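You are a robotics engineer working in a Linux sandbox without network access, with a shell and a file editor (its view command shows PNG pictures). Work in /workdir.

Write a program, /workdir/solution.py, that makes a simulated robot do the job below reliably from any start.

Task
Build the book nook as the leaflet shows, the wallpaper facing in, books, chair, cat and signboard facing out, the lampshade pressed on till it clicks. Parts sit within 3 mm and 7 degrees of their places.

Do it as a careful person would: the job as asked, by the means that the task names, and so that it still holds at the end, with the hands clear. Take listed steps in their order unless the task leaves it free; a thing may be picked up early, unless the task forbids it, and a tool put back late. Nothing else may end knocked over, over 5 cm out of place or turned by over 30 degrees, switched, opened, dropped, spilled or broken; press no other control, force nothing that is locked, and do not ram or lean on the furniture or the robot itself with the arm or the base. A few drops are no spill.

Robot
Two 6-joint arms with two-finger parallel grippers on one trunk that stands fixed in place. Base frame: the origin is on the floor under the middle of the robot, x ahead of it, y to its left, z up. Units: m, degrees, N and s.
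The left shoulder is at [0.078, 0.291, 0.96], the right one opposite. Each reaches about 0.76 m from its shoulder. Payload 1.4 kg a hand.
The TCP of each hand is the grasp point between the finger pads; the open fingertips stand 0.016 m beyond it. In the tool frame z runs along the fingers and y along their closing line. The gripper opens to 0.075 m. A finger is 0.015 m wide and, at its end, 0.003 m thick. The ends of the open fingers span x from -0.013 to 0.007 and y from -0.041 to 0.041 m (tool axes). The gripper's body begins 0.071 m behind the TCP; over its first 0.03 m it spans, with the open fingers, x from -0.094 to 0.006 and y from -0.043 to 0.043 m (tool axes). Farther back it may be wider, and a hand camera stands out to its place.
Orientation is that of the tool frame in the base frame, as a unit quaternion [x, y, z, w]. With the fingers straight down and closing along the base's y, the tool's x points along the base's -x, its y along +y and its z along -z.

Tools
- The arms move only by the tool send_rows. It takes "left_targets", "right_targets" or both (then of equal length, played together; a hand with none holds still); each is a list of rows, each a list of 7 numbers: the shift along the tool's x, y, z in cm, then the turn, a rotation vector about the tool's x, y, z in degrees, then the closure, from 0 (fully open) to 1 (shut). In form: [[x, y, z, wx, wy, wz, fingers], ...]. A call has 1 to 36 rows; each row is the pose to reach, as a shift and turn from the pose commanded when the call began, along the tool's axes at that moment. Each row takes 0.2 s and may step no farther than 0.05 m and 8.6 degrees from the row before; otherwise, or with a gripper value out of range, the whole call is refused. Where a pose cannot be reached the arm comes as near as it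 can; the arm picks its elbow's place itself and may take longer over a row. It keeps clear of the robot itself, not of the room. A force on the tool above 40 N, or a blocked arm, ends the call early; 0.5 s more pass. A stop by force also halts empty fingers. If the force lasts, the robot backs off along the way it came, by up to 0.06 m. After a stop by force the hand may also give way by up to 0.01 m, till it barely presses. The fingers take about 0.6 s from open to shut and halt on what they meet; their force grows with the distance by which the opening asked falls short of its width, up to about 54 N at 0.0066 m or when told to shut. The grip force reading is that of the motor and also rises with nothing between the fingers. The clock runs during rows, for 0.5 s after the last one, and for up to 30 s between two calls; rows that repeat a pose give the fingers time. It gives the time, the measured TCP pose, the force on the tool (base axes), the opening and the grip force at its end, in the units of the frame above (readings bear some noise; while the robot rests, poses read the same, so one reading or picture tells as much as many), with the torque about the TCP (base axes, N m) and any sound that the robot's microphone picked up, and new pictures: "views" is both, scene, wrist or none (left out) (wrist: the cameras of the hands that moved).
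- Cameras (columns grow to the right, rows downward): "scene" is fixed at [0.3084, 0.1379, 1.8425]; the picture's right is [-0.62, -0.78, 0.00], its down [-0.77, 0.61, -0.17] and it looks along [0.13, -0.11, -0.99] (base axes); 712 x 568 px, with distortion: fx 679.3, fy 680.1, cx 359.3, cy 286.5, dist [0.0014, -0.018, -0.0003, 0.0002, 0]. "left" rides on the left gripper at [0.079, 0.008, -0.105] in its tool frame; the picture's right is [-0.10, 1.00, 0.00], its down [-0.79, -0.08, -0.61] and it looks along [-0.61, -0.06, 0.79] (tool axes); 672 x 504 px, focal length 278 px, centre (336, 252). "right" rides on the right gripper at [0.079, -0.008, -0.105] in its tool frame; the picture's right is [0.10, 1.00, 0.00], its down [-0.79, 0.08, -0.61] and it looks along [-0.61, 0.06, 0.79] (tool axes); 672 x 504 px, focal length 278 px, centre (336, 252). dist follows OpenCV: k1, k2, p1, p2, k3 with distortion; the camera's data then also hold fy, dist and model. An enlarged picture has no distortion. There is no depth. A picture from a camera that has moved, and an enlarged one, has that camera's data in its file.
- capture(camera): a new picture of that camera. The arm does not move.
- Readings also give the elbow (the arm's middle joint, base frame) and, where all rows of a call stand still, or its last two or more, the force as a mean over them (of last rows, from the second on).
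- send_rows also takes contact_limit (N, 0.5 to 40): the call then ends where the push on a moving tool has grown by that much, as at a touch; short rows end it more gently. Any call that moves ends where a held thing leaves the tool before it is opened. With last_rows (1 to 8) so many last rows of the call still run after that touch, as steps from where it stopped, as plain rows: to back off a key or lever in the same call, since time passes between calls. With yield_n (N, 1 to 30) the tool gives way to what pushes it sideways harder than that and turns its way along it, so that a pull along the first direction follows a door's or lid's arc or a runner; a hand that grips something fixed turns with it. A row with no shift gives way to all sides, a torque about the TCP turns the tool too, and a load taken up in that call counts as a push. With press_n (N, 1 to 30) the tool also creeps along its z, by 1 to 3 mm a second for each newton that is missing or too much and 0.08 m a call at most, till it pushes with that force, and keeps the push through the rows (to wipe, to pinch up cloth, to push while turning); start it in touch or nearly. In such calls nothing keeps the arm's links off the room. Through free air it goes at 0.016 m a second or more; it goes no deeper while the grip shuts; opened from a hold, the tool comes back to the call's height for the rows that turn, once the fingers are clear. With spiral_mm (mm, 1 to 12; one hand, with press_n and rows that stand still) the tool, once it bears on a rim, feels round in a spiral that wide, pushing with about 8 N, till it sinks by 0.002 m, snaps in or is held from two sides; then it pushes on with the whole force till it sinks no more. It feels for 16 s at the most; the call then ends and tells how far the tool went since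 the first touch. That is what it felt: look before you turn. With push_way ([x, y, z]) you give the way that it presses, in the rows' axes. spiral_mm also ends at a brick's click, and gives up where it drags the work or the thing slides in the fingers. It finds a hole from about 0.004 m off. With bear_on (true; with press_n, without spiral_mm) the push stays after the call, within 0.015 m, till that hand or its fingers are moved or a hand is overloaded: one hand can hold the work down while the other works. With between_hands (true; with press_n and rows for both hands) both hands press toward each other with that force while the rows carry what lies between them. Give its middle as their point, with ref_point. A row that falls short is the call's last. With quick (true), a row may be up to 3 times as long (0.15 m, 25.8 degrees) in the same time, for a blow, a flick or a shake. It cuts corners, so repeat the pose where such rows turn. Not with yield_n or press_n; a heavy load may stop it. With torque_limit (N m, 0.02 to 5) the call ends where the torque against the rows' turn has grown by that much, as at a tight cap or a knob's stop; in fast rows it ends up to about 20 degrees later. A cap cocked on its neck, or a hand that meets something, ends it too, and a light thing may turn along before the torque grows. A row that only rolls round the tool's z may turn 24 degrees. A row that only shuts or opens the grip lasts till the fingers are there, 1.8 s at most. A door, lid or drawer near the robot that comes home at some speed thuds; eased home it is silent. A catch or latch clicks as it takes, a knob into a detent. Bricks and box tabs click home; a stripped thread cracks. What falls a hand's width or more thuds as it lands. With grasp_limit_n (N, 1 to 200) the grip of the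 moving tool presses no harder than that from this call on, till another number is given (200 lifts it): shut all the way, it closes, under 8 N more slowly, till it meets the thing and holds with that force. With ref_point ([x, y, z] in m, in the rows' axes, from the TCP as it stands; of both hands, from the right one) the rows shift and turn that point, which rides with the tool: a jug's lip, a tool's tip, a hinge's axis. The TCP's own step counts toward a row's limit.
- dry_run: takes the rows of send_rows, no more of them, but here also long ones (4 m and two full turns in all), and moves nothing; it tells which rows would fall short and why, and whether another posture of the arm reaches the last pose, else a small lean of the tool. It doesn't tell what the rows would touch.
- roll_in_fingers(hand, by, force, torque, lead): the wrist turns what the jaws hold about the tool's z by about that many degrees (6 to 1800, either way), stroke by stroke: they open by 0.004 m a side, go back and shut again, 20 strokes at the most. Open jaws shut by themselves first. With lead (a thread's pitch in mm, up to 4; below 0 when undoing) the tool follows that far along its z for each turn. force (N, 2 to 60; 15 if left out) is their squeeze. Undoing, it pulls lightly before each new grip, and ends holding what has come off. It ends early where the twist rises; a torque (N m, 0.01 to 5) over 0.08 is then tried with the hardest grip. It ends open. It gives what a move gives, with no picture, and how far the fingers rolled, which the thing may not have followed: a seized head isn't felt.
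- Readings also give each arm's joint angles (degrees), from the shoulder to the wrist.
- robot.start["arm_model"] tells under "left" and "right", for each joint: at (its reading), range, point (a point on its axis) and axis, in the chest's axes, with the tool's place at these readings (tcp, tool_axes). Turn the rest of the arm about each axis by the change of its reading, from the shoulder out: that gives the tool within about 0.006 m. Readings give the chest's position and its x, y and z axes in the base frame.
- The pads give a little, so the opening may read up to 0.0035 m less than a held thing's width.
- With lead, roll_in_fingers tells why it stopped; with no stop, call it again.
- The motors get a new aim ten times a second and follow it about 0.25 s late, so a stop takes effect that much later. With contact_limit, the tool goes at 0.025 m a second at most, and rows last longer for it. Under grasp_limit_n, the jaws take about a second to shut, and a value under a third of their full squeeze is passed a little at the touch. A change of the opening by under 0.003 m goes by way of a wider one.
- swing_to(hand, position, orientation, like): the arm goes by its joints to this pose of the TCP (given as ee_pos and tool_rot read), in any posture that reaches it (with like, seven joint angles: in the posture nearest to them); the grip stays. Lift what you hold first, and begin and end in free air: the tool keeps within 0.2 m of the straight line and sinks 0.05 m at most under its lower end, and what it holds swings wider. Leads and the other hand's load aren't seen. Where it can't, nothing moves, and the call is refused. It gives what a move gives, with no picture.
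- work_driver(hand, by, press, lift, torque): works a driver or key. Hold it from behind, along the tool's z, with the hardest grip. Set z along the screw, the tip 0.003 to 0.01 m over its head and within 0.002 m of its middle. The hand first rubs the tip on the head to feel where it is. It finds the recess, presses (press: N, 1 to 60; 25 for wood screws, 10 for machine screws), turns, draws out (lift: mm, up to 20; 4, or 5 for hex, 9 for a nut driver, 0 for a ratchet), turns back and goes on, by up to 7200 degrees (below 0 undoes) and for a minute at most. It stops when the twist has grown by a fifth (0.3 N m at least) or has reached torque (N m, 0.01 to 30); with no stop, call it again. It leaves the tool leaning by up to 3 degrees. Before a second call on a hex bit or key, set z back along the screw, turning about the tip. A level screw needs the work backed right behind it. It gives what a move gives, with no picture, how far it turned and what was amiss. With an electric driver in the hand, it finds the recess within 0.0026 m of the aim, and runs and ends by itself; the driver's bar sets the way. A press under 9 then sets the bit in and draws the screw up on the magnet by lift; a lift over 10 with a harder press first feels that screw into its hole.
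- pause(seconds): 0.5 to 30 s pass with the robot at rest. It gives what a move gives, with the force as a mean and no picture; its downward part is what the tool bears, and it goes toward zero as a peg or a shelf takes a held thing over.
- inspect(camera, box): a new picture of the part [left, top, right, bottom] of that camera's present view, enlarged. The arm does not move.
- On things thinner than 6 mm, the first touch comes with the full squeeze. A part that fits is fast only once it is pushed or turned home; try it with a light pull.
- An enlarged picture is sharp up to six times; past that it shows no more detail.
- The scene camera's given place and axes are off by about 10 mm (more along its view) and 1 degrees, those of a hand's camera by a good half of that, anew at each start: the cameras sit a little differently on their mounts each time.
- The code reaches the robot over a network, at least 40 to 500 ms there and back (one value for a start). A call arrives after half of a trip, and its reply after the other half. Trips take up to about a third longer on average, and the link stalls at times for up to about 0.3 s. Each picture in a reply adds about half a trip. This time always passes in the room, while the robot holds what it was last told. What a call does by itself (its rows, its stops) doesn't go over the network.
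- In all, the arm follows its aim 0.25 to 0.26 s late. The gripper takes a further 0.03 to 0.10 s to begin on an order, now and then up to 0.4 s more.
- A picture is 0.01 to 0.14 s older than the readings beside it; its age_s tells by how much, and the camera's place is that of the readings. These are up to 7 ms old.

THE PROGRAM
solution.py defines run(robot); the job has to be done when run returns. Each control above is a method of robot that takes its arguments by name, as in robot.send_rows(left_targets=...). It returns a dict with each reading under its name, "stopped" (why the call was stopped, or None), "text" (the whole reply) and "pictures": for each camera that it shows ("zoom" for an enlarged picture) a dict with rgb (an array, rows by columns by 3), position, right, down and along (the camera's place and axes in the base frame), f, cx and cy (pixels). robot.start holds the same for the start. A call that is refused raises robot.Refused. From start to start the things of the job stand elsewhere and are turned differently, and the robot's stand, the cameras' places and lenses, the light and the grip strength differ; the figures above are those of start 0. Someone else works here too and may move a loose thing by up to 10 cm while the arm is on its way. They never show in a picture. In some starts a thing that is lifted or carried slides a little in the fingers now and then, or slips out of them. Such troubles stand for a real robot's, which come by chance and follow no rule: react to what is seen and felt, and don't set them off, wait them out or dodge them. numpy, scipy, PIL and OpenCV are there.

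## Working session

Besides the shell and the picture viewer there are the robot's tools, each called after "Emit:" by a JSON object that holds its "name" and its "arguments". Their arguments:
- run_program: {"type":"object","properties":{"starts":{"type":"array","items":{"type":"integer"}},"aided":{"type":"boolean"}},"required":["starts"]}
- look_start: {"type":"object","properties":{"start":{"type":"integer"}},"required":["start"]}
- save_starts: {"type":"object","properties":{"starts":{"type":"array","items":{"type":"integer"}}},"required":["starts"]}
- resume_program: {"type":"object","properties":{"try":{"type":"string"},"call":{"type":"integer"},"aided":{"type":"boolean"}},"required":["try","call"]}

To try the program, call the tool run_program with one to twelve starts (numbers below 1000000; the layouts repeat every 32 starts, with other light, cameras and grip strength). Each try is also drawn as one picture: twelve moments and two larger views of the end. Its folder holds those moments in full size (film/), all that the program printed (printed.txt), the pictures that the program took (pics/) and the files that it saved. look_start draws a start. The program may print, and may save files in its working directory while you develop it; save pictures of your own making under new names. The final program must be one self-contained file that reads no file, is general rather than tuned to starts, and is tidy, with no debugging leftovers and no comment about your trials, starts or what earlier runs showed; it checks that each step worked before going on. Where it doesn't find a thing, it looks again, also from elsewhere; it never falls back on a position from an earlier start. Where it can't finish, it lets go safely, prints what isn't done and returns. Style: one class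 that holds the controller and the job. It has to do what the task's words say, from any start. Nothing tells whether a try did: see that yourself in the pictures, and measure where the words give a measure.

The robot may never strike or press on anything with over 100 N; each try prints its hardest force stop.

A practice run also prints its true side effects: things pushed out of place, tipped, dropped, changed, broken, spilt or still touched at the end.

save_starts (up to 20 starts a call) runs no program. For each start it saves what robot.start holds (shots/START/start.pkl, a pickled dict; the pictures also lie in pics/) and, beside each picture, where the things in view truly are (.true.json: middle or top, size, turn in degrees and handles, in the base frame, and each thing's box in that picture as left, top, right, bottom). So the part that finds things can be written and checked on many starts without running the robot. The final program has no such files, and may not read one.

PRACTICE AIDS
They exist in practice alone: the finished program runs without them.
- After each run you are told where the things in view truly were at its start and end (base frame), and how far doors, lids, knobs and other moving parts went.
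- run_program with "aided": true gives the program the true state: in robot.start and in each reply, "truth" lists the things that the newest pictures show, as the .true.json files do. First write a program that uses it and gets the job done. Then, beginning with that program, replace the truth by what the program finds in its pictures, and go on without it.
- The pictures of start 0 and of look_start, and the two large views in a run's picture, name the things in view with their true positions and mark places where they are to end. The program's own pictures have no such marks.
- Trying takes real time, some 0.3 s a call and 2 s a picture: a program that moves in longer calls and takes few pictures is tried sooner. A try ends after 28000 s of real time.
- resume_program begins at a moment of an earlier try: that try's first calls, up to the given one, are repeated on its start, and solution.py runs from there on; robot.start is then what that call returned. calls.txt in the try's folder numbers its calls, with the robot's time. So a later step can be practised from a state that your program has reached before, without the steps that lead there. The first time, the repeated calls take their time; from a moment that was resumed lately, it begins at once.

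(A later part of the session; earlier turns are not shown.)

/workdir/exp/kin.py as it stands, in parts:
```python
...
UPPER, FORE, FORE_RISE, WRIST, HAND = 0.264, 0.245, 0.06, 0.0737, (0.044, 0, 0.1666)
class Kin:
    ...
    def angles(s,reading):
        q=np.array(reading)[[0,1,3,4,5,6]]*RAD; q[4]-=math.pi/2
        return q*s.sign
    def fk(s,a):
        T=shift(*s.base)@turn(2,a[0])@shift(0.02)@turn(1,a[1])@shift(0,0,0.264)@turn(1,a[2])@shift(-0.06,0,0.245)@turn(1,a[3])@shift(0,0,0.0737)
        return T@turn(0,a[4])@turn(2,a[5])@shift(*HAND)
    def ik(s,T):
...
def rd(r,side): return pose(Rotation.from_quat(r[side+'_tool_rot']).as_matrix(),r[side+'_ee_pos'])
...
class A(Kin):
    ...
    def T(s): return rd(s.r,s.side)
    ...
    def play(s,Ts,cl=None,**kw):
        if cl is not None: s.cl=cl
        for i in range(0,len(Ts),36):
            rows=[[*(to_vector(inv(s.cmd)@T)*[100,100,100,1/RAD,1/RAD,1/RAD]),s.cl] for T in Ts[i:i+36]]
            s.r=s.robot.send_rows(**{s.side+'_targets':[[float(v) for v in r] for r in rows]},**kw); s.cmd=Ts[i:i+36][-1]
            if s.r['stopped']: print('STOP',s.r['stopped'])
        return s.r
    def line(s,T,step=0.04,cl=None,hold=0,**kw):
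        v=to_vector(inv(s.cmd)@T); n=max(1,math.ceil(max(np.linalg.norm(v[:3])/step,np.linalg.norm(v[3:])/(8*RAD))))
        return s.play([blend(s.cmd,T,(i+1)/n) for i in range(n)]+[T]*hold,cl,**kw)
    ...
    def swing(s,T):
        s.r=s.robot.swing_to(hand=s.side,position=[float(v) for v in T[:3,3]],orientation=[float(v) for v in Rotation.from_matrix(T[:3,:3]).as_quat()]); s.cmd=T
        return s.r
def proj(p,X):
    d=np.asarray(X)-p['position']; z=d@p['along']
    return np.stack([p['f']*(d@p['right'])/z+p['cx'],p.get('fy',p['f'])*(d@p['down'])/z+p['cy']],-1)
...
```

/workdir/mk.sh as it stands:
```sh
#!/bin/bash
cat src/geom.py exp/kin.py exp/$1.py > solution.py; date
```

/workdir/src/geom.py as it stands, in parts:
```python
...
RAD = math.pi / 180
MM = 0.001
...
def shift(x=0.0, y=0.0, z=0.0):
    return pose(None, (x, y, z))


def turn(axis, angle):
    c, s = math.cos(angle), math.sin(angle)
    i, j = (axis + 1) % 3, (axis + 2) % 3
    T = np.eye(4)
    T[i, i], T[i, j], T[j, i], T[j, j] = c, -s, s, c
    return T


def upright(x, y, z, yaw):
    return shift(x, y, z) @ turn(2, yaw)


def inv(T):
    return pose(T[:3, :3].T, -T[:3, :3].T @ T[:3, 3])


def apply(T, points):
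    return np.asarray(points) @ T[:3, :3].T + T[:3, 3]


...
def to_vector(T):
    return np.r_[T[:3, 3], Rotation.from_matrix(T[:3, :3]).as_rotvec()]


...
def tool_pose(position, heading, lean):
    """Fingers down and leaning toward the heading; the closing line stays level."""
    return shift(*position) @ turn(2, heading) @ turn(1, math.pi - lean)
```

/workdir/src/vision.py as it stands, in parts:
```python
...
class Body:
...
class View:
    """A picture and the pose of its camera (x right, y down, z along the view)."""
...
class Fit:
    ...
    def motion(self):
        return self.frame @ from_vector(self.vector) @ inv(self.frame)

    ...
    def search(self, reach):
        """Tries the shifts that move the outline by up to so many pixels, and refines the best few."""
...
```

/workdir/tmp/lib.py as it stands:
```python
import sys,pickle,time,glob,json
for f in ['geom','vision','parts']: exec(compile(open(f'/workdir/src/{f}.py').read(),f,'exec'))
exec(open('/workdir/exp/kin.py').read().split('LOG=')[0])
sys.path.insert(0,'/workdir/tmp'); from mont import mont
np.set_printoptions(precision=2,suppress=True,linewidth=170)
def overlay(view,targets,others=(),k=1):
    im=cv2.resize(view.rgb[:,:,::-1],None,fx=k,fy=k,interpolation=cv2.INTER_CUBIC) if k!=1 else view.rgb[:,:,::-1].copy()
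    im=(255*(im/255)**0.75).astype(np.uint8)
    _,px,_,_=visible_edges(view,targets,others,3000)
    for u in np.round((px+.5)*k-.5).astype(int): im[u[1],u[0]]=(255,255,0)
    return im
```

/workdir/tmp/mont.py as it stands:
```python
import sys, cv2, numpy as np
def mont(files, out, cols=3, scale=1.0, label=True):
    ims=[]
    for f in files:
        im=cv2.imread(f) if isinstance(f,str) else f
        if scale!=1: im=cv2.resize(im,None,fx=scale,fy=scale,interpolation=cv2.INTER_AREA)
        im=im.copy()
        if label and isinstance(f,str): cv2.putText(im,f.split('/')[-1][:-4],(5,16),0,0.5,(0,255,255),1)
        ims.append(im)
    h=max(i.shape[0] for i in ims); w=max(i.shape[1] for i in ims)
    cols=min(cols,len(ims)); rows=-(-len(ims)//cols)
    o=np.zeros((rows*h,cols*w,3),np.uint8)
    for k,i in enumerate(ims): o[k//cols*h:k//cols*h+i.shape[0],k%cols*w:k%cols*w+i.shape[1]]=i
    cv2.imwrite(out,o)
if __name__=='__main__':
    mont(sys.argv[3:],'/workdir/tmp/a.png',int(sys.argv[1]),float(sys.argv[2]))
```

```bash
cd /workdir; for d in $(ls -d runs/* | tail -2); do echo $d; cat $d/log.txt; done; hostname; cat > tmp/v.py <<'E'
exec(open('tmp/lib.py').read())
D=pickle.load(open('runs/006_start10/D.pkl','rb'))
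print([v[0] for v in D['views']])
g=lambda p:(255*(p['rgb'][:,:,::-1]/255)**0.75).astype(np.uint8)
V=[v for v in D['views'] if v[1]=='right']
mont([g(v[4])[:,60:-60] for v in V],'tmp/a.png',6,0.55)
mont([g(v[4]) for v in D['views'] if v[1]=='left'],'tmp/b.png',6,0.48)
E
python3 tmp/v.py
```

```text
runs/006_start10
posix.uname_result(sysname='Linux', nodename='vm', release='7.3.0-fc-v770', version='#1 SMP PREEMPT_DYNAMIC Tue Jan  1 00:00:00 UTC 1980', machine='x86_64') 2 /workdir/runs/006_start10
views 328.8 440.89001727104187
runs/006_start5
posix.uname_result(sysname='Linux', nodename='vm', release='7.3.0-fc-v770', version='#1 SMP PREEMPT_DYNAMIC Tue Jan  1 00:00:00 UTC 1980', machine='x86_64') 2 /workdir/runs/006_start5
views 342.2 448.2669677734375
['pot plant', 'pot plant', 'pot plant', 'window wall', 'window wall', 'window wall', 'clock wall', 'clock wall', 'clock wall', 'signboard', 'signboard', 'signboard', 'railing', 'railing', 'railing', 'cat', 'cat', 'cat', 'beam', 'beam', 'beam', 'bookshelf1', 'bookshelf1', 'bookshelf1', 'bookshelf2', 'bookshelf2', 'bookshelf2', 'bookshelf3', 'bookshelf3', 'bookshelf3', 'armchair', 'armchair', 'armchair', 'lamp stand', 'lamp stand', 'lamp stand', 'footstool', 'footstool', 'footstool', 'table leg', 'table leg', 'table leg', 'table disc', 'table disc', 'table disc', 'teapot', 'teapot', 'teapot', 'shade', 'shade', 'shade']bash: hostname: command not found
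```

View /workdir/tmp/a.png

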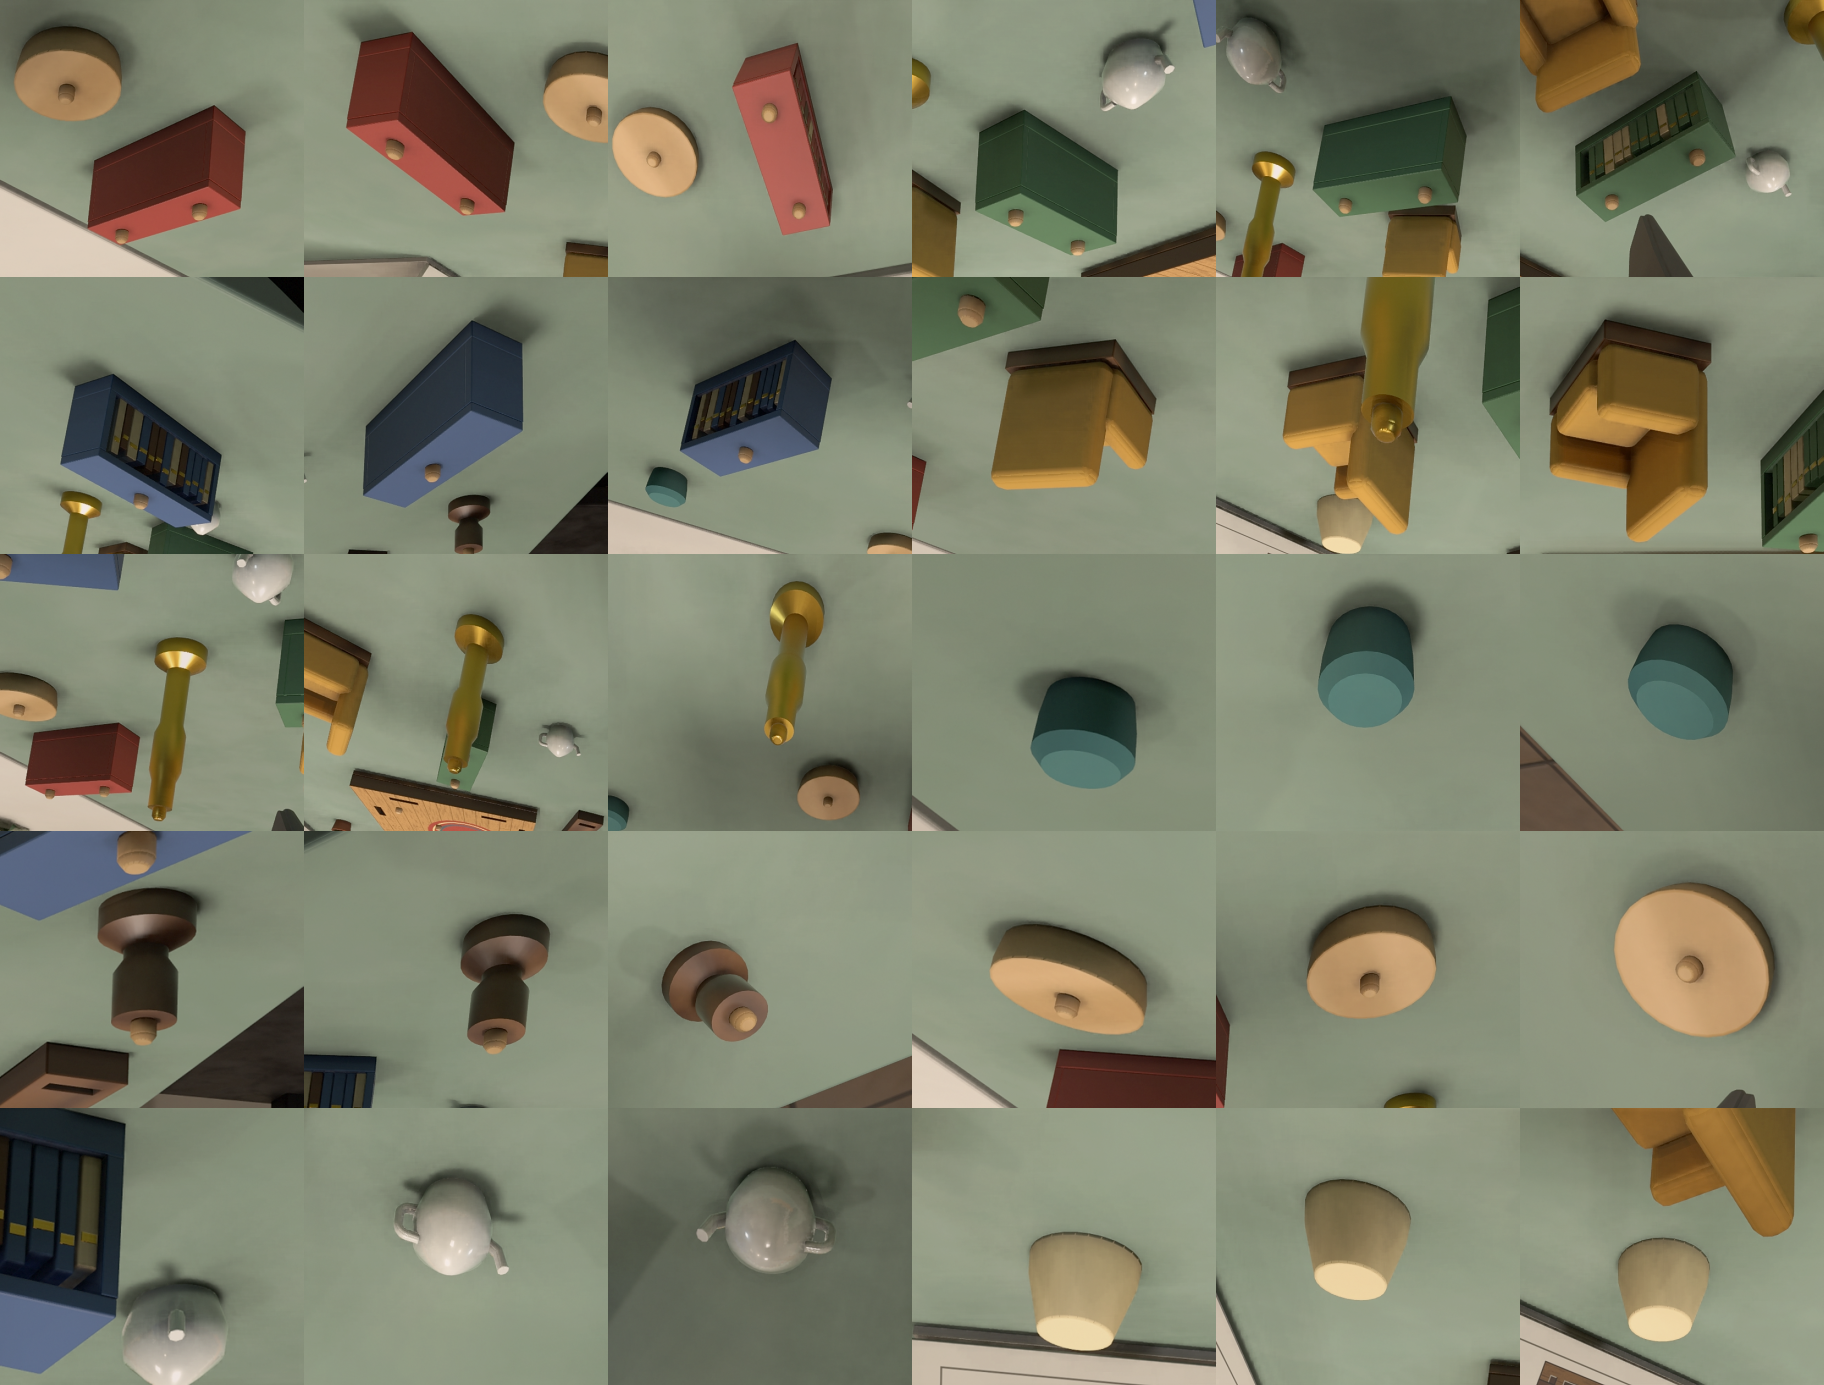

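View /workdir/tmp/b.png

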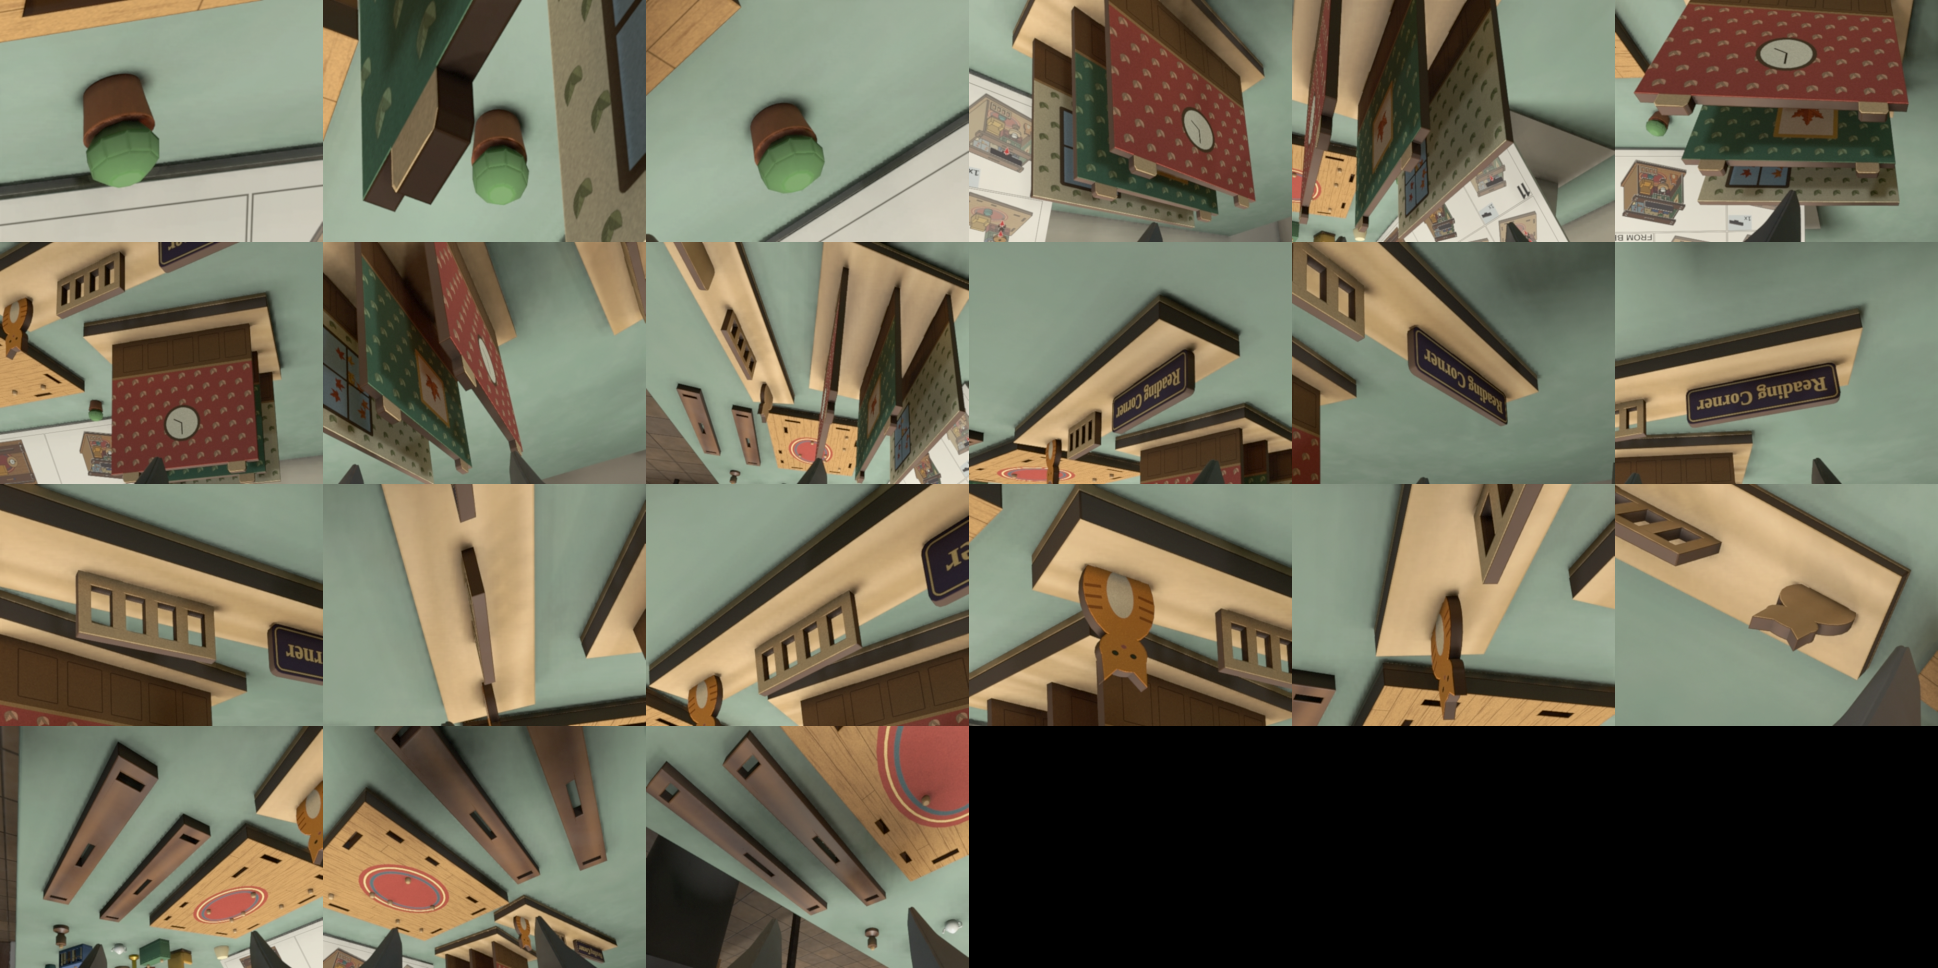

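```bash
cd /workdir; cat >> exp/kin.py <<'E'
def fine_q(k,r):
    q0=k.angles(r[k.side+'_joint angles']); T=rd(r,k.side); e=np.array(r[k.side+'_elbow'])
    def res(q):
        F=k.fk(q); rr=0.02+UPPER*math.sin(q[1])
        el=k.base+[rr*math.cos(q[0]),rr*math.sin(q[0]),UPPER*math.cos(q[1])]
        return np.r_[(q-q0)/(0.05*RAD),(F[:3,3]-T[:3,3])/1e-4,to_vector(inv(T)@F)[3:]/(0.08*RAD),(el-e)/1e-4]
    r0=res(q0); J=np.array([(res(q0+1e-5*d)-r0)/1e-5 for d in np.eye(6)]).T
    return q0-np.linalg.lstsq(J,r0,rcond=None)[0]
E
cat > exp/e4.py <<'E'
def run(robot):
    L=A(robot,'left'); D=[]
    c=np.array(robot.start['truth'][0]['centre'])
    az=math.atan2(c[1]-.3,c[0]-.06)
    T0=tool_pose(c+[0.01,0,0.075],az,25*RAD)
    L.swing(tool_pose(c+[-0.05,0,0.2],az,25*RAD)); L.line(T0,hold=2)
    q0=L.ik(T0)
    def rec(tag,pic=False):
        p=robot.inspect(camera='left',box=[200,10,470,210])['pictures']['zoom'] if pic else None
        D.append((tag,L.ik(L.cmd),fine_q(L,L.r),L.F,p,L.r['clock']))
    rec('init',True)
    for j,st in [(0,.06),(1,.06),(2,.1),(3,.15),(4,.15),(5,.2)]:
        q=q0.copy()
        for i,d in enumerate([1]*10+[-1]*16+[1]*6):
            q[j]+=d*st*RAD; L.play([L.fk(q)]); rec(f'j{j}',j==0 and i>3 and i<28)
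    rng=np.random.default_rng(0)
    amp=np.array([.45,.5,.8,1,1,1])*RAD
    for name,pat in [('none',[0]),('d1',[1,-.85,.7,-.6,.5,-.4,.3,-.2,.1,0]),('d2',np.repeat([1,-.8,.65,-.5,.4,-.3,.2,-.1,0],2)),('d3',[2,-1.7,1.4,-1.2,1,-.85,.7,-.6,.5,-.4,.3,-.2,.1,0]),('d4',np.r_[1.3*np.linspace(1,0,30)*(-1)**np.arange(30)])]:
        for i in range(10):
            q=L.ik(shift(*rng.uniform(-.003,.003,3))@T0)
            L.play([L.fk(q+a*amp) for a in pat]); rec(name,name in('d1','d4'))
    pickle.dump(D,open('D.pkl','wb'))
E
./mk.sh e4
```

```text
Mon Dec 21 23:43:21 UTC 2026
```

Emit:
{"name": "run_program", "arguments": {"starts": [10], "aided": true}}

```text
start 10: the program crashed; ended at 243 s after 260 calls; force stops 0; side effects: none; picture: runs/007_start10/film.png
truly, at the start (base frame, m): model floor middle [0.51, 0.015, 0.75], turned -90.0 degrees; model bookshelf middle [0.549, -0.331, 0.757], turned 90.0 degrees; model bookshelf middle [0.493, -0.169, 0.757], turned 78.0 degrees; model bookshelf middle [0.381, -0.227, 0.757], turned -120.0 degrees; model armchair middle [0.555, -0.194, 0.761], turned 67.0 degrees; model pot plant middle [0.631, 0.076, 0.752], turned 73.0 degrees; model lamp stand middle [0.485, -0.238, 0.773], turned -55.0 degrees; model footstool middle [0.356, -0.338, 0.747], turned 73.0 degrees; model table leg middle [0.349, -0.143, 0.754], turned -92.0 degrees; model table disc middle [0.493, -0.326, 0.747], turned -77.0 degrees; model teapot middle [0.44, -0.186, 0.748], turned -178.0 degrees; model window wall middle [0.605, 0.235, 0.809], turned -94.0 degrees; model picture wall middle [0.563, 0.238, 0.813], turned -94.0 degrees; model clock wall middle [0.521, 0.241, 0.813], turned -94.0 degrees; model signboard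 middle [0.418, 0.32, 0.762], turned -80.0 degrees; model railing middle [0.437, 0.216, 0.762], turned -80.0 degrees
truly, at the end (base frame, m): model floor middle [0.51, 0.015, 0.75], turned -90.0 degrees; model bookshelf middle [0.549, -0.331, 0.757], turned 90.0 degrees; model bookshelf middle [0.493, -0.169, 0.757], turned 78.0 degrees; model bookshelf middle [0.381, -0.227, 0.757], turned -120.0 degrees; model armchair middle [0.555, -0.194, 0.761], turned 67.0 degrees; model pot plant middle [0.631, 0.076, 0.752], turned 73.0 degrees; model lamp stand middle [0.485, -0.238, 0.773], turned -55.0 degrees; model footstool middle [0.356, -0.338, 0.747], turned 73.0 degrees; model table leg middle [0.349, -0.143, 0.754], turned -92.0 degrees; model table disc middle [0.493, -0.326, 0.747], turned -77.0 degrees; model teapot middle [0.44, -0.186, 0.748], turned -178.0 degrees; model window wall middle [0.605, 0.235, 0.809], turned -94.0 degrees; model picture wall middle [0.563, 0.238, 0.813], turned -94.0 degrees; model clock wall middle [0.521, 0.241, 0.813], turned -94.0 degrees; model signboard middle [0.418, 0.32, 0.762], turned -80.0 degrees; model railing middle [0.437, 0.216, 0.762], turned -80.0 degrees
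Traceback (most recent call last):
  File "solution.py", line 178, in run
    L.play([L.fk(q+a*amp) for a in pat]); rec(name,name in('d1','d4'))
    ~~~~~~^^^^^^^^^^^^^^^^^^^^^^^^^^^^^^
  File "solution.py", line 120, in play
    s.r=s.robot.send_rows(**{s.side+'_targets':[[float(v) for v in r] for r in rows]},**kw); s.cmd=Ts[i:i+36][-1]
        ~~~~~~~~~~~~~~~~~^^^^^^^^^^^^^^^^^^^^^^^^^^^^^^^^^^^^^^^^^^^^^^^^^^^^^^^^^^^^^^^^^^
Refused: row 2 steps farther than a row can; nothing moved
```

```bash
cd /workdir; cat > tmp/e4.py <<'E'
exec(open('tmp/lib.py').read())
D=pickle.load(open('runs/007_start10/D.pkl','rb')); k=Kin(pickle.load(open('shots/10/start.pkl','rb')),'left')
F=upright(.51,.015,.752,-math.pi/2); q0=D[0][1]; b=Body(FLOOR,F); E={}
for n,(tag,qc,q,Fo,p,t) in enumerate(D):
    if p is not None:
        v=View(p); f=Fit([b],[(v,[TABLE])],v.pose,[.006]*3+[2*RAD]*3).search(50 if n==0 else 12); b.pose=f.motion@b.pose
        Tt=F@inv(b.pose)@k.fk(q)
        if n==0: C=inv(Tt)@k.fk(q); 
        E[n]=apply(turn(2,-q0[0]),(Tt@C)[:3,3]-k.fk(q)[:3,3])/MM
for j in range(6):
    R=[(n,d) for n,d in enumerate(D) if d[0]==f'j{j}']
    print(j,'cmd',np.array([d[1][j]-q0[j] for n,d in R])/RAD); print('  got',np.array([d[2][j]-q0[j] for n,d in R])/RAD)
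    if j==0: print('  true-read tang mm',np.array([E[n][1] for n,d in R if n in E]))
for name in ['none','d1','d2','d3','d4']:
    R=[(n,d) for n,d in enumerate(D) if d[0]==name]
    e=np.array([d[2]-d[1] for n,d in R])/RAD; x=np.array([apply(turn(2,-q0[0]),k.fk(d[2])[:3,3]-k.fk(d[1])[:3,3]) for n,d in R])/MM
    print(name,'mean',e.mean(0),'sd',e.std(0),'xyz',x.mean(0),x.std(0))
    if R[0][0] in E: y=np.array([E[n] for n,d in R]); print('    true-read',y.mean(0),y.std(0),'true-cmd sd',(x+y).std(0))
E
python3 tmp/e4.py
```

```text
Traceback (most recent call last):
  File "/workdir/tmp/e4.py", line 2, in <module>
    D=pickle.load(open('runs/007_start10/D.pkl','rb')); k=Kin(pickle.load(open('shots/10/start.pkl','rb')),'left')
                  ~~~~^^^^^^^^^^^^^^^^^^^^^^^^^^^^^^^
FileNotFoundError: [Errno 2] No such file or directory: 'runs/007_start10/D.pkl'
```

```bash
cd /workdir; python3 - <<'E'
s=open('exp/e4.py').read()
s=s.replace("('d3',[2,-1.7,1.4,-1.2,1,-.85,.7,-.6,.5,-.4,.3,-.2,.1,0])","('d3',np.r_[.8*np.linspace(1,0,16)*(-1)**np.arange(16)])").replace("1.3*np.lin","1.0*np.lin")
s=s.replace("amp=np.array([.45,.5,.8,1,1,1])","amp=np.array([.45,.5,-.8,1,1,1])")
s=s.replace("    rec('init',True)","        pickle.dump(D,open('D.pkl','wb')) if tag[0]!='j' else None\n    rec('init',True)")
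open('exp/e4.py','w').write(s)
E
./mk.sh e4; sed -i 's/007_/008_/' tmp/e4.py
```

```text
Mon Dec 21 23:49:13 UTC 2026
```

Emit:
{"name": "run_program", "arguments": {"starts": [10], "aided": true}}

```text
start 10: the program ran to its end; ended at 351 s after 289 calls; force stops 0; side effects: none; picture: runs/008_start10/film.png
truly, at the start (base frame, m): model floor middle [0.51, 0.015, 0.75], turned -90.0 degrees; model bookshelf middle [0.549, -0.331, 0.757], turned 90.0 degrees; model bookshelf middle [0.493, -0.169, 0.757], turned 78.0 degrees; model bookshelf middle [0.381, -0.227, 0.757], turned -120.0 degrees; model armchair middle [0.555, -0.194, 0.761], turned 67.0 degrees; model pot plant middle [0.631, 0.076, 0.752], turned 73.0 degrees; model lamp stand middle [0.485, -0.238, 0.773], turned -55.0 degrees; model footstool middle [0.356, -0.338, 0.747], turned 73.0 degrees; model table leg middle [0.349, -0.143, 0.754], turned -92.0 degrees; model table disc middle [0.493, -0.326, 0.747], turned -77.0 degrees; model teapot middle [0.44, -0.186, 0.748], turned -178.0 degrees; model window wall middle [0.605, 0.235, 0.809], turned -94.0 degrees; model picture wall middle [0.563, 0.238, 0.813], turned -94.0 degrees; model clock wall middle [0.521, 0.241, 0.813], turned -94.0 degrees; model signboard middle [0.418, 0.32, 0.762], turned -80.0 degrees; model railing middle [0.437, 0.216, 0.762], turned -80.0 degrees
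truly, at the end (base frame, m): model floor middle [0.515, -0.04, 0.75], turned -90.0 degrees; model bookshelf middle [0.549, -0.331, 0.757], turned 90.0 degrees; model bookshelf middle [0.493, -0.169, 0.757], turned 78.0 degrees; model bookshelf middle [0.381, -0.227, 0.757], turned -120.0 degrees; model armchair middle [0.555, -0.194, 0.761], turned 67.0 degrees; model pot plant middle [0.631, 0.076, 0.752], turned 73.0 degrees; model lamp stand middle [0.485, -0.238, 0.773], turned -55.0 degrees; model footstool middle [0.356, -0.338, 0.747], turned 73.0 degrees; model table leg middle [0.349, -0.143, 0.754], turned -92.0 degrees; model table disc middle [0.493, -0.326, 0.747], turned -77.0 degrees; model teapot middle [0.44, -0.186, 0.748], turned -178.0 degrees; model window wall middle [0.605, 0.235, 0.809], turned -94.0 degrees; model picture wall middle [0.563, 0.238, 0.813], turned -94.0 degrees; model clock wall middle [0.521, 0.241, 0.813], turned -94.0 degrees; model signboard middle [0.418, 0.32, 0.762], turned -80.0 degrees; model railing middle [0.437, 0.216, 0.762], turned -80.0 degrees
```

```bash
cd /workdir; python3 tmp/e4.py
```

```text
0 cmd [ 0.06  0.12  0.18  0.24  0.3   0.36  0.42  0.48  0.54  0.6   0.54  0.48  0.42  0.36  0.3   0.24  0.18  0.12  0.06  0.   -0.06 -0.12 -0.18 -0.24 -0.3  -0.36 -0.3  -0.24
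 -0.18 -0.12 -0.06  0.  ]
  got [-0.16 -0.01  0.08 -0.2  -0.18 -0.06 -0.06  0.13  0.13  0.2   0.2   0.2   0.17  0.17  0.16  0.11  0.19  0.2   0.12  0.14  0.02  0.01 -0.02 -0.02 -0.3  -0.34 -0.33 -0.33
 -0.32 -0.29 -0.03 -0.01]
  true-read tang mm [ 0.21 -0.58 -1.37 -1.21 -1.3  -1.91 -0.65 -1.    1.27  0.4  -1.31  1.03  1.55  1.61  0.31  1.72  2.93  2.59  2.82  2.8   2.77  2.74  3.68  3.96]
1 cmd [ 0.06  0.12  0.18  0.24  0.3   0.36  0.42  0.48  0.54  0.6   0.54  0.48  0.42  0.36  0.3   0.24  0.18  0.12  0.06 -0.   -0.06 -0.12 -0.18 -0.24 -0.3  -0.36 -0.3  -0.24
 -0.18 -0.12 -0.06 -0.  ]
  got [-0.38 -0.61 -0.6  -0.61 -0.6  -0.23 -0.1  -0.1  -0.09 -0.1  -0.1  -0.11 -0.1  -0.11 -0.11 -0.1  -0.59 -0.34 -0.34 -0.33 -0.33 -0.33 -0.33 -0.01 -0.02 -0.02 -0.04 -0.02
 -0.01 -0.01 -0.01  0.  ]
2 cmd [ 0.1  0.2  0.3  0.4  0.5  0.6  0.7  0.8  0.9  1.   0.9  0.8  0.7  0.6  0.5  0.4  0.3  0.2  0.1  0.  -0.1 -0.2 -0.3 -0.4 -0.5 -0.6 -0.5 -0.4 -0.3 -0.2 -0.1  0. ]
  got [-0.16  0.19  0.44  0.44  0.43  0.65  0.65  0.66  1.39  1.39  1.38  0.71  0.74  0.92  0.43  0.43  0.36  0.36  0.04 -0.3  -0.28 -0.15 -0.51 -0.74 -1.02 -0.96 -0.8  -0.66
 -0.78 -0.99 -0.79 -0.78]
3 cmd [ 0.15  0.3   0.45  0.6   0.75  0.9   1.05  1.2   1.35  1.5   1.35  1.2   1.05  0.9   0.75  0.6   0.45  0.3   0.15 -0.   -0.15 -0.3  -0.45 -0.6  -0.75 -0.9  -0.75 -0.6
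 -0.45 -0.3  -0.15 -0.  ]
  got [ 0.39  0.23  0.27  0.27  0.27  0.29  0.99  0.99  1.28  1.27  1.27  1.36  1.46  1.45  1.45  0.9   0.89  0.79  0.36  0.36  0.38  0.05  0.05 -0.32 -0.11 -0.12 -0.23 -0.24
 -0.32 -0.54 -0.68  0.07]
4 cmd [ 0.15  0.3   0.45  0.6   0.75  0.9   1.05  1.2   1.35  1.5   1.35  1.2   1.05  0.9   0.75  0.6   0.45  0.3   0.15  0.   -0.15 -0.3  -0.45 -0.6  -0.75 -0.9  -0.75 -0.6
 -0.45 -0.3  -0.15  0.  ]
  got [-0.23 -0.22 -0.08 -0.08  0.27  0.26  0.35  0.6   1.38  1.37  1.02  1.39  1.39  1.36  1.08  1.04  0.68  0.79  0.43  0.59  0.58  0.57 -0.23 -0.16 -0.55 -0.53 -0.54 -0.52
 -0.46 -0.66 -0.63 -0.49]
5 cmd [ 0.2  0.4  0.6  0.8  1.   1.2  1.4  1.6  1.8  2.   1.8  1.6  1.4  1.2  1.   0.8  0.6  0.4  0.2  0.  -0.2 -0.4 -0.6 -0.8 -1.  -1.2 -1.  -0.8 -0.6 -0.4 -0.2  0. ]
  got [ 0.28  0.25  0.25  0.38  0.56  0.7   0.91  1.28  1.39  1.61  1.61  1.61  1.57  1.25  1.25  1.25  0.94  0.94  0.6   0.18  0.18 -0.1  -0.22 -0.53 -0.53 -0.86 -0.86 -0.84
 -0.84 -0.54 -0.54 -0.48]
none mean [-0.06 -0.03  0.18  0.21 -0.3  -0.23] sd [0.12 0.6  0.51 0.34 0.25 0.16] xyz [-1.68  0.15 -0.89] [1.11 0.67 3.53]
d1 mean [ 0.06 -0.13  0.29 -0.08  0.05 -0.03] sd [0.14 0.56 0.36 0.24 0.26 0.07] xyz [-0.83  0.4  -0.23] [1.17 0.72 4.22]
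    true-read [ 2.36  4.79 -9.07] [0.65 1.03 1.44] true-cmd sd [1.39 1.54 5.09]
d2 mean [0.1  0.1  0.12 0.04 0.1  0.01] sd [0.09 0.28 0.26 0.15 0.17 0.07] xyz [-1.    0.61 -1.53] [1.16 0.37 3.01]
d3 mean [-0.01  0.36 -0.06  0.05 -0.11  0.03] sd [0.1  0.41 0.29 0.18 0.11 0.07] xyz [-0.79  0.28 -3.  ] [1.27 0.7  3.88]
d4 mean [ 0.03  0.19 -0.08  0.09  0.   -0.03] sd [0.14 0.46 0.27 0.17 0.28 0.07] xyz [-0.43  0.23 -1.38] [1.04 0.63 3.37]
    true-read [  0.68   6.27 -11.49] [0.51 0.89 0.9 ] true-cmd sd [1.02 1.09 3.65]
```

```bash
cd /workdir; cat > tmp/e4b.py <<'E'
exec(open('tmp/lib.py').read())
D=pickle.load(open('runs/008_start10/D.pkl','rb')); k=Kin(pickle.load(open('shots/10/start.pkl','rb')),'left')
q0=D[0][1]; print(q0/RAD)
for d in D[:12]+D[33:65]: print(d[0],(d[1]-q0)[:2]/RAD,(d[2]-q0)/RAD,apply(turn(2,-q0[0]),k.fk(d[2])[:3,3]-k.fk(d[1])[:3,3])/MM,apply(turn(2,-q0[0]),d[3]))
E
python3 tmp/e4b.py; python3 tmp/mont.py 4 0.4 $(ls runs/008_start10/pics/*zoom.png | sed -n '1p;2p;3p;25p')
```

```text
[-31.75  53.84  62.37  38.79   0.25   0.54]
init [0. 0.] [-0.25 -0.59  0.24  0.63  0.05 -0.47] [-2.44 -2.87  3.38] [-7.36 -0.08  0.2 ]
j0 [0.06 0.  ] [-0.16 -0.59  0.23  0.65  0.05 -0.36] [-2.47 -2.55  3.46] [-6.85 -0.71  0.8 ]
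j0 [0.12 0.  ] [-0.01 -0.47 -0.04  0.78  0.12 -0.29] [-1.93 -1.77  3.62] [-7.46 -1.44 -0.3 ]
j0 [0.18 0.  ] [ 0.08 -0.44 -0.14  0.62  0.17 -0.21] [-0.84 -1.61  4.12] [ 0.04  0.5  -0.7 ]
j0 [0.24 0.  ] [-0.2  -0.55  0.03  0.53 -0.47 -0.15] [-1.06 -2.88  4.3 ] [-2.17 -0.87  0.2 ]
j0 [ 0.3 -0. ] [-0.18 -0.54  0.05  0.51 -0.48 -0.14] [-1.09 -3.26  4.13] [-6.19 -0.07  0.8 ]
j0 [ 0.36 -0.  ] [-0.06 -0.54  0.03  0.5  -0.56 -0.02] [-0.95 -2.37  4.24] [-6.12 -0.38  1.9 ]
j0 [ 0.42 -0.  ] [-0.06 -0.54  0.01  0.47 -0.59 -0.01] [-0.73 -2.83  4.33] [-4.66 -0.06  0.7 ]
j0 [0.48 0.  ] [ 0.13 -0.29 -0.36  0.67 -0.47  0.01] [-0.27 -1.98  3.82] [-4.27 -1.46  0.3 ]
j0 [ 0.54 -0.  ] [ 0.13 -0.28 -0.35  0.67 -0.47  0.01] [-0.32 -2.48  3.73] [-5.53 -0.95  0.5 ]
j0 [ 0.6 -0. ] [ 0.2  -0.28 -0.34  0.66 -0.55  0.09] [-0.35 -2.1   3.65] [-2.85 -0.71  0.9 ]
j0 [ 0.54 -0.  ] [ 0.2  -0.27 -0.32  0.64 -0.55  0.09] [-0.38 -1.53  3.49] [-6.58 -0.19  0.2 ]
j1 [0.   0.06] [ 0.02 -0.38  0.12  0.32 -0.24  0.03] [-0.87  0.92  3.03] [-7.53  0.39  0.2 ]
j1 [0.   0.12] [ 0.25 -0.61  0.41  0.14  0.19 -0.02] [-0.97  1.83  4.28] [-1.97  0.9  -0.2 ]
j1 [0.   0.18] [ 0.24 -0.6   0.43  0.12  0.18 -0.1 ] [-0.85  1.64  4.67] [-2.77  0.29  0.5 ]
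j1 [0.   0.24] [ 0.24 -0.61  0.42  0.13  0.21 -0.03] [-0.69  1.64  5.29] [-2.34  0.55  0.4 ]
j1 [0.  0.3] [ 0.25 -0.6   0.43  0.12  0.19 -0.02] [-0.57  1.83  5.76] [-1.47 -0.67  1.5 ]
j1 [0.   0.36] [ 0.1  -0.23  0.11  0.02  0.01 -0.05] [0.73 0.91 4.74] [-2.55 -0.64  0.9 ]
j1 [0.   0.42] [ 0.07 -0.1  -0.08  0.13 -0.18  0.02] [1.07 1.16 4.96] [ 0.98 -0.45  1.2 ]
j1 [0.   0.48] [ 0.06 -0.1  -0.09  0.14 -0.17  0.02] [1.27 1.09 5.59] [-0.54 -0.45  1.2 ]
j1 [0.   0.54] [ 0.1  -0.09  0.26 -0.21 -0.2   0.04] [1.03 1.58 4.51] [-6.8   0.73 -0.6 ]
j1 [0.  0.6] [ 0.04 -0.1   0.22 -0.21 -0.17 -0.02] [1.43 0.83 5.41] [ 0.9 -0.5  1.2]
j1 [0.   0.54] [ 0.03 -0.1   0.22 -0.19 -0.17 -0.02] [1.21 0.79 4.86] [ 1.17 -0.57  1.8 ]
j1 [0.   0.48] [ 0.03 -0.11  0.23 -0.2  -0.17 -0.02] [1.05 0.79 4.34] [ 0.19 -0.12  1.7 ]
j1 [0.   0.42] [ 0.05 -0.1   0.24 -0.2  -0.16  0.05] [0.82 0.98 3.59] [-4.53 -0.1  -0.1 ]
j1 [0.   0.36] [ 0.06 -0.11  0.24 -0.19 -0.17  0.02] [0.7  1.1  3.24] [-4.22 -0.02  0.3 ]
j1 [0.  0.3] [ 0.06 -0.11  0.25 -0.2  -0.17  0.02] [0.55 1.1  2.61] [-3.71  0.29  0.3 ]
j1 [0.   0.24] [ 0.06 -0.1   0.2  -0.05 -0.19  0.02] [-0.02  1.12  2.09] [-4.94  0.   -0.4 ]
j1 [0.   0.18] [-0.22 -0.59  0.75 -0.19 -0.57  0.07] [-1.2  -0.41  3.21] [-7.85  0.9  -1.7 ]
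j1 [0.   0.12] [ 0.14 -0.34  0.43 -0.02  0.02 -0.01] [-0.98  1.28  1.93] [-6.66  0.11 -1.8 ]
j1 [0.   0.06] [ 0.1  -0.34  0.02  0.21  0.01 -0.06] [0.   0.91 3.33] [ 2.46 -0.36  0.6 ]
j1 [ 0. -0.] [ 0.12 -0.33  0.03  0.19  0.    0.02] [-0.18  1.11  2.62] [-2.57 -0.41  0.5 ]
j1 [ 0.   -0.06] [ 0.13 -0.33  0.03  0.19  0.01  0.02] [-0.3   1.25  2.08] [-2.67 -0.24  0.  ]
j1 [ 0.   -0.12] [ 0.14 -0.33 -0.    0.25  0.    0.03] [-0.52  1.33  1.65] [-2.72 -0.74  0.1 ]
j1 [ 0.   -0.18] [ 0.13 -0.33 -0.    0.24  0.01  0.02] [-0.62  1.26  1.11] [-3.35 -0.66 -0.8 ]
j1 [-0.   -0.24] [ 0.   -0.01 -0.47  0.5   0.01  0.03] [-0.21 -0.01 -0.12] [-4.38  0.23  0.5 ]
j1 [ 0.  -0.3] [ 0.08 -0.02 -0.47  0.47 -0.03  0.03] [-0.2   0.9  -0.55] [-0.77 -0.47 -0.4 ]
j1 [ 0.   -0.36] [ 0.08 -0.02 -0.47  0.47 -0.03  0.03] [-0.34  0.9  -1.09] [ 0.44 -0.9  -0.2 ]
j1 [ 0.  -0.3] [ 0.02 -0.04 -0.45  0.44  0.   -0.03] [-0.14  0.17 -0.41] [ 2.04 -0.26  0.7 ]
j1 [-0.   -0.24] [ 0.05 -0.02 -0.47  0.47  0.   -0.06] [-0.05  0.39  0.  ] [-2.49  0.22 -0.5 ]
j1 [ 0.   -0.18] [ 0.05 -0.01 -0.48  0.45  0.   -0.06] [0.15 0.44 0.56] [1.14 0.82 1.  ]
j1 [ 0.   -0.12] [ 0.06 -0.01 -0.47  0.45 -0.01 -0.06] [0.24 0.51 1.02] [ 1.34 -0.46  0.3 ]
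j1 [ 0.   -0.06] [ 0.06 -0.01 -0.47  0.46 -0.01 -0.06] [0.34 0.58 1.56] [1.79 0.52 1.3 ]
j1 [ 0. -0.] [ 0.    0.   -0.49  0.38  0.03 -0.04] [ 0.87 -0.1   2.17] [0.48 0.18 0.7 ]
```

View /workdir/tmp/a.png

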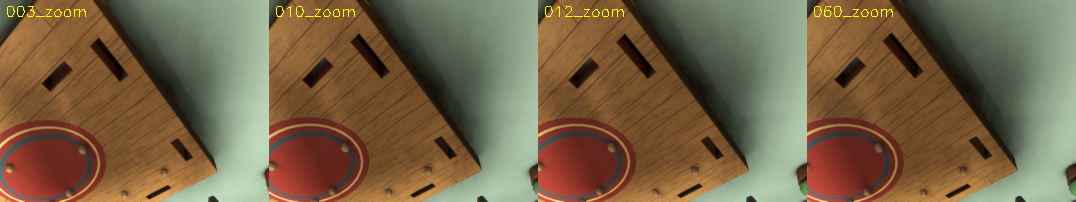

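```bash
cd /workdir; cat > tmp/g.py <<'E'
exec(open('tmp/lib.py').read())
D=pickle.load(open('runs/006_start10/D.pkl','rb'))
ims=[]
for k,(T,gap,p) in enumerate(D['grip']):
    S=4.0
    zs=np.arange(-140,35,1/S); ys=np.arange(-70,70,1/S)-(40 if k else 0)
    Z,Y=np.meshgrid(zs,ys)
    P=np.stack([np.full_like(Z,-10),Y,Z],-1) if k%2==0 else np.stack([Y,0*Y,Z],-1)
    u=proj(p,apply(T,P.reshape(-1,3)*MM)).reshape(*Z.shape,2).astype(np.float32)
    im=cv2.remap(p['rgb'][:,:,::-1],u[...,0],u[...,1],cv2.INTER_LINEAR)
    im=(255*(im/255)**0.6).astype(np.uint8); y0=int(ys[0])
    for z in range(-140,35,10):
        cv2.line(im,(int((z+140)*S),0),(int((z+140)*S),720),(0,255,255) if z==0 else (200,120,0),1); cv2.putText(im,str(z),(int((z+140)*S),12),0,0.35,(0,0,255))
    for y in range(y0,y0+140,10):
        cv2.line(im,(0,int((y-y0)*S)),(900,int((y-y0)*S)),(0,255,255) if y==0 else (200,120,0),1); cv2.putText(im,str(y),(0,int((y-y0)*S)),0,0.4,(0,0,255))
    ims.append(im); print(gap,apply(inv(T),p['position']))
for side,T,gap,p in D['fing'][1:3]:
    ims.append((255*(p['rgb'][:,:,::-1]/255)**0.5).astype(np.uint8)); print(gap,p['f'],p['cx'],p['cy'])
mont(ims,'tmp/a.png',2)
E
python3 tmp/g.py
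```

```text
0.0376 [-0.74 -0.   -0.01]
0.0376 [-0.    0.8   0.01]
0.0381 504.4 337.8 201.1
0.0 504.4 337.8 201.1
```

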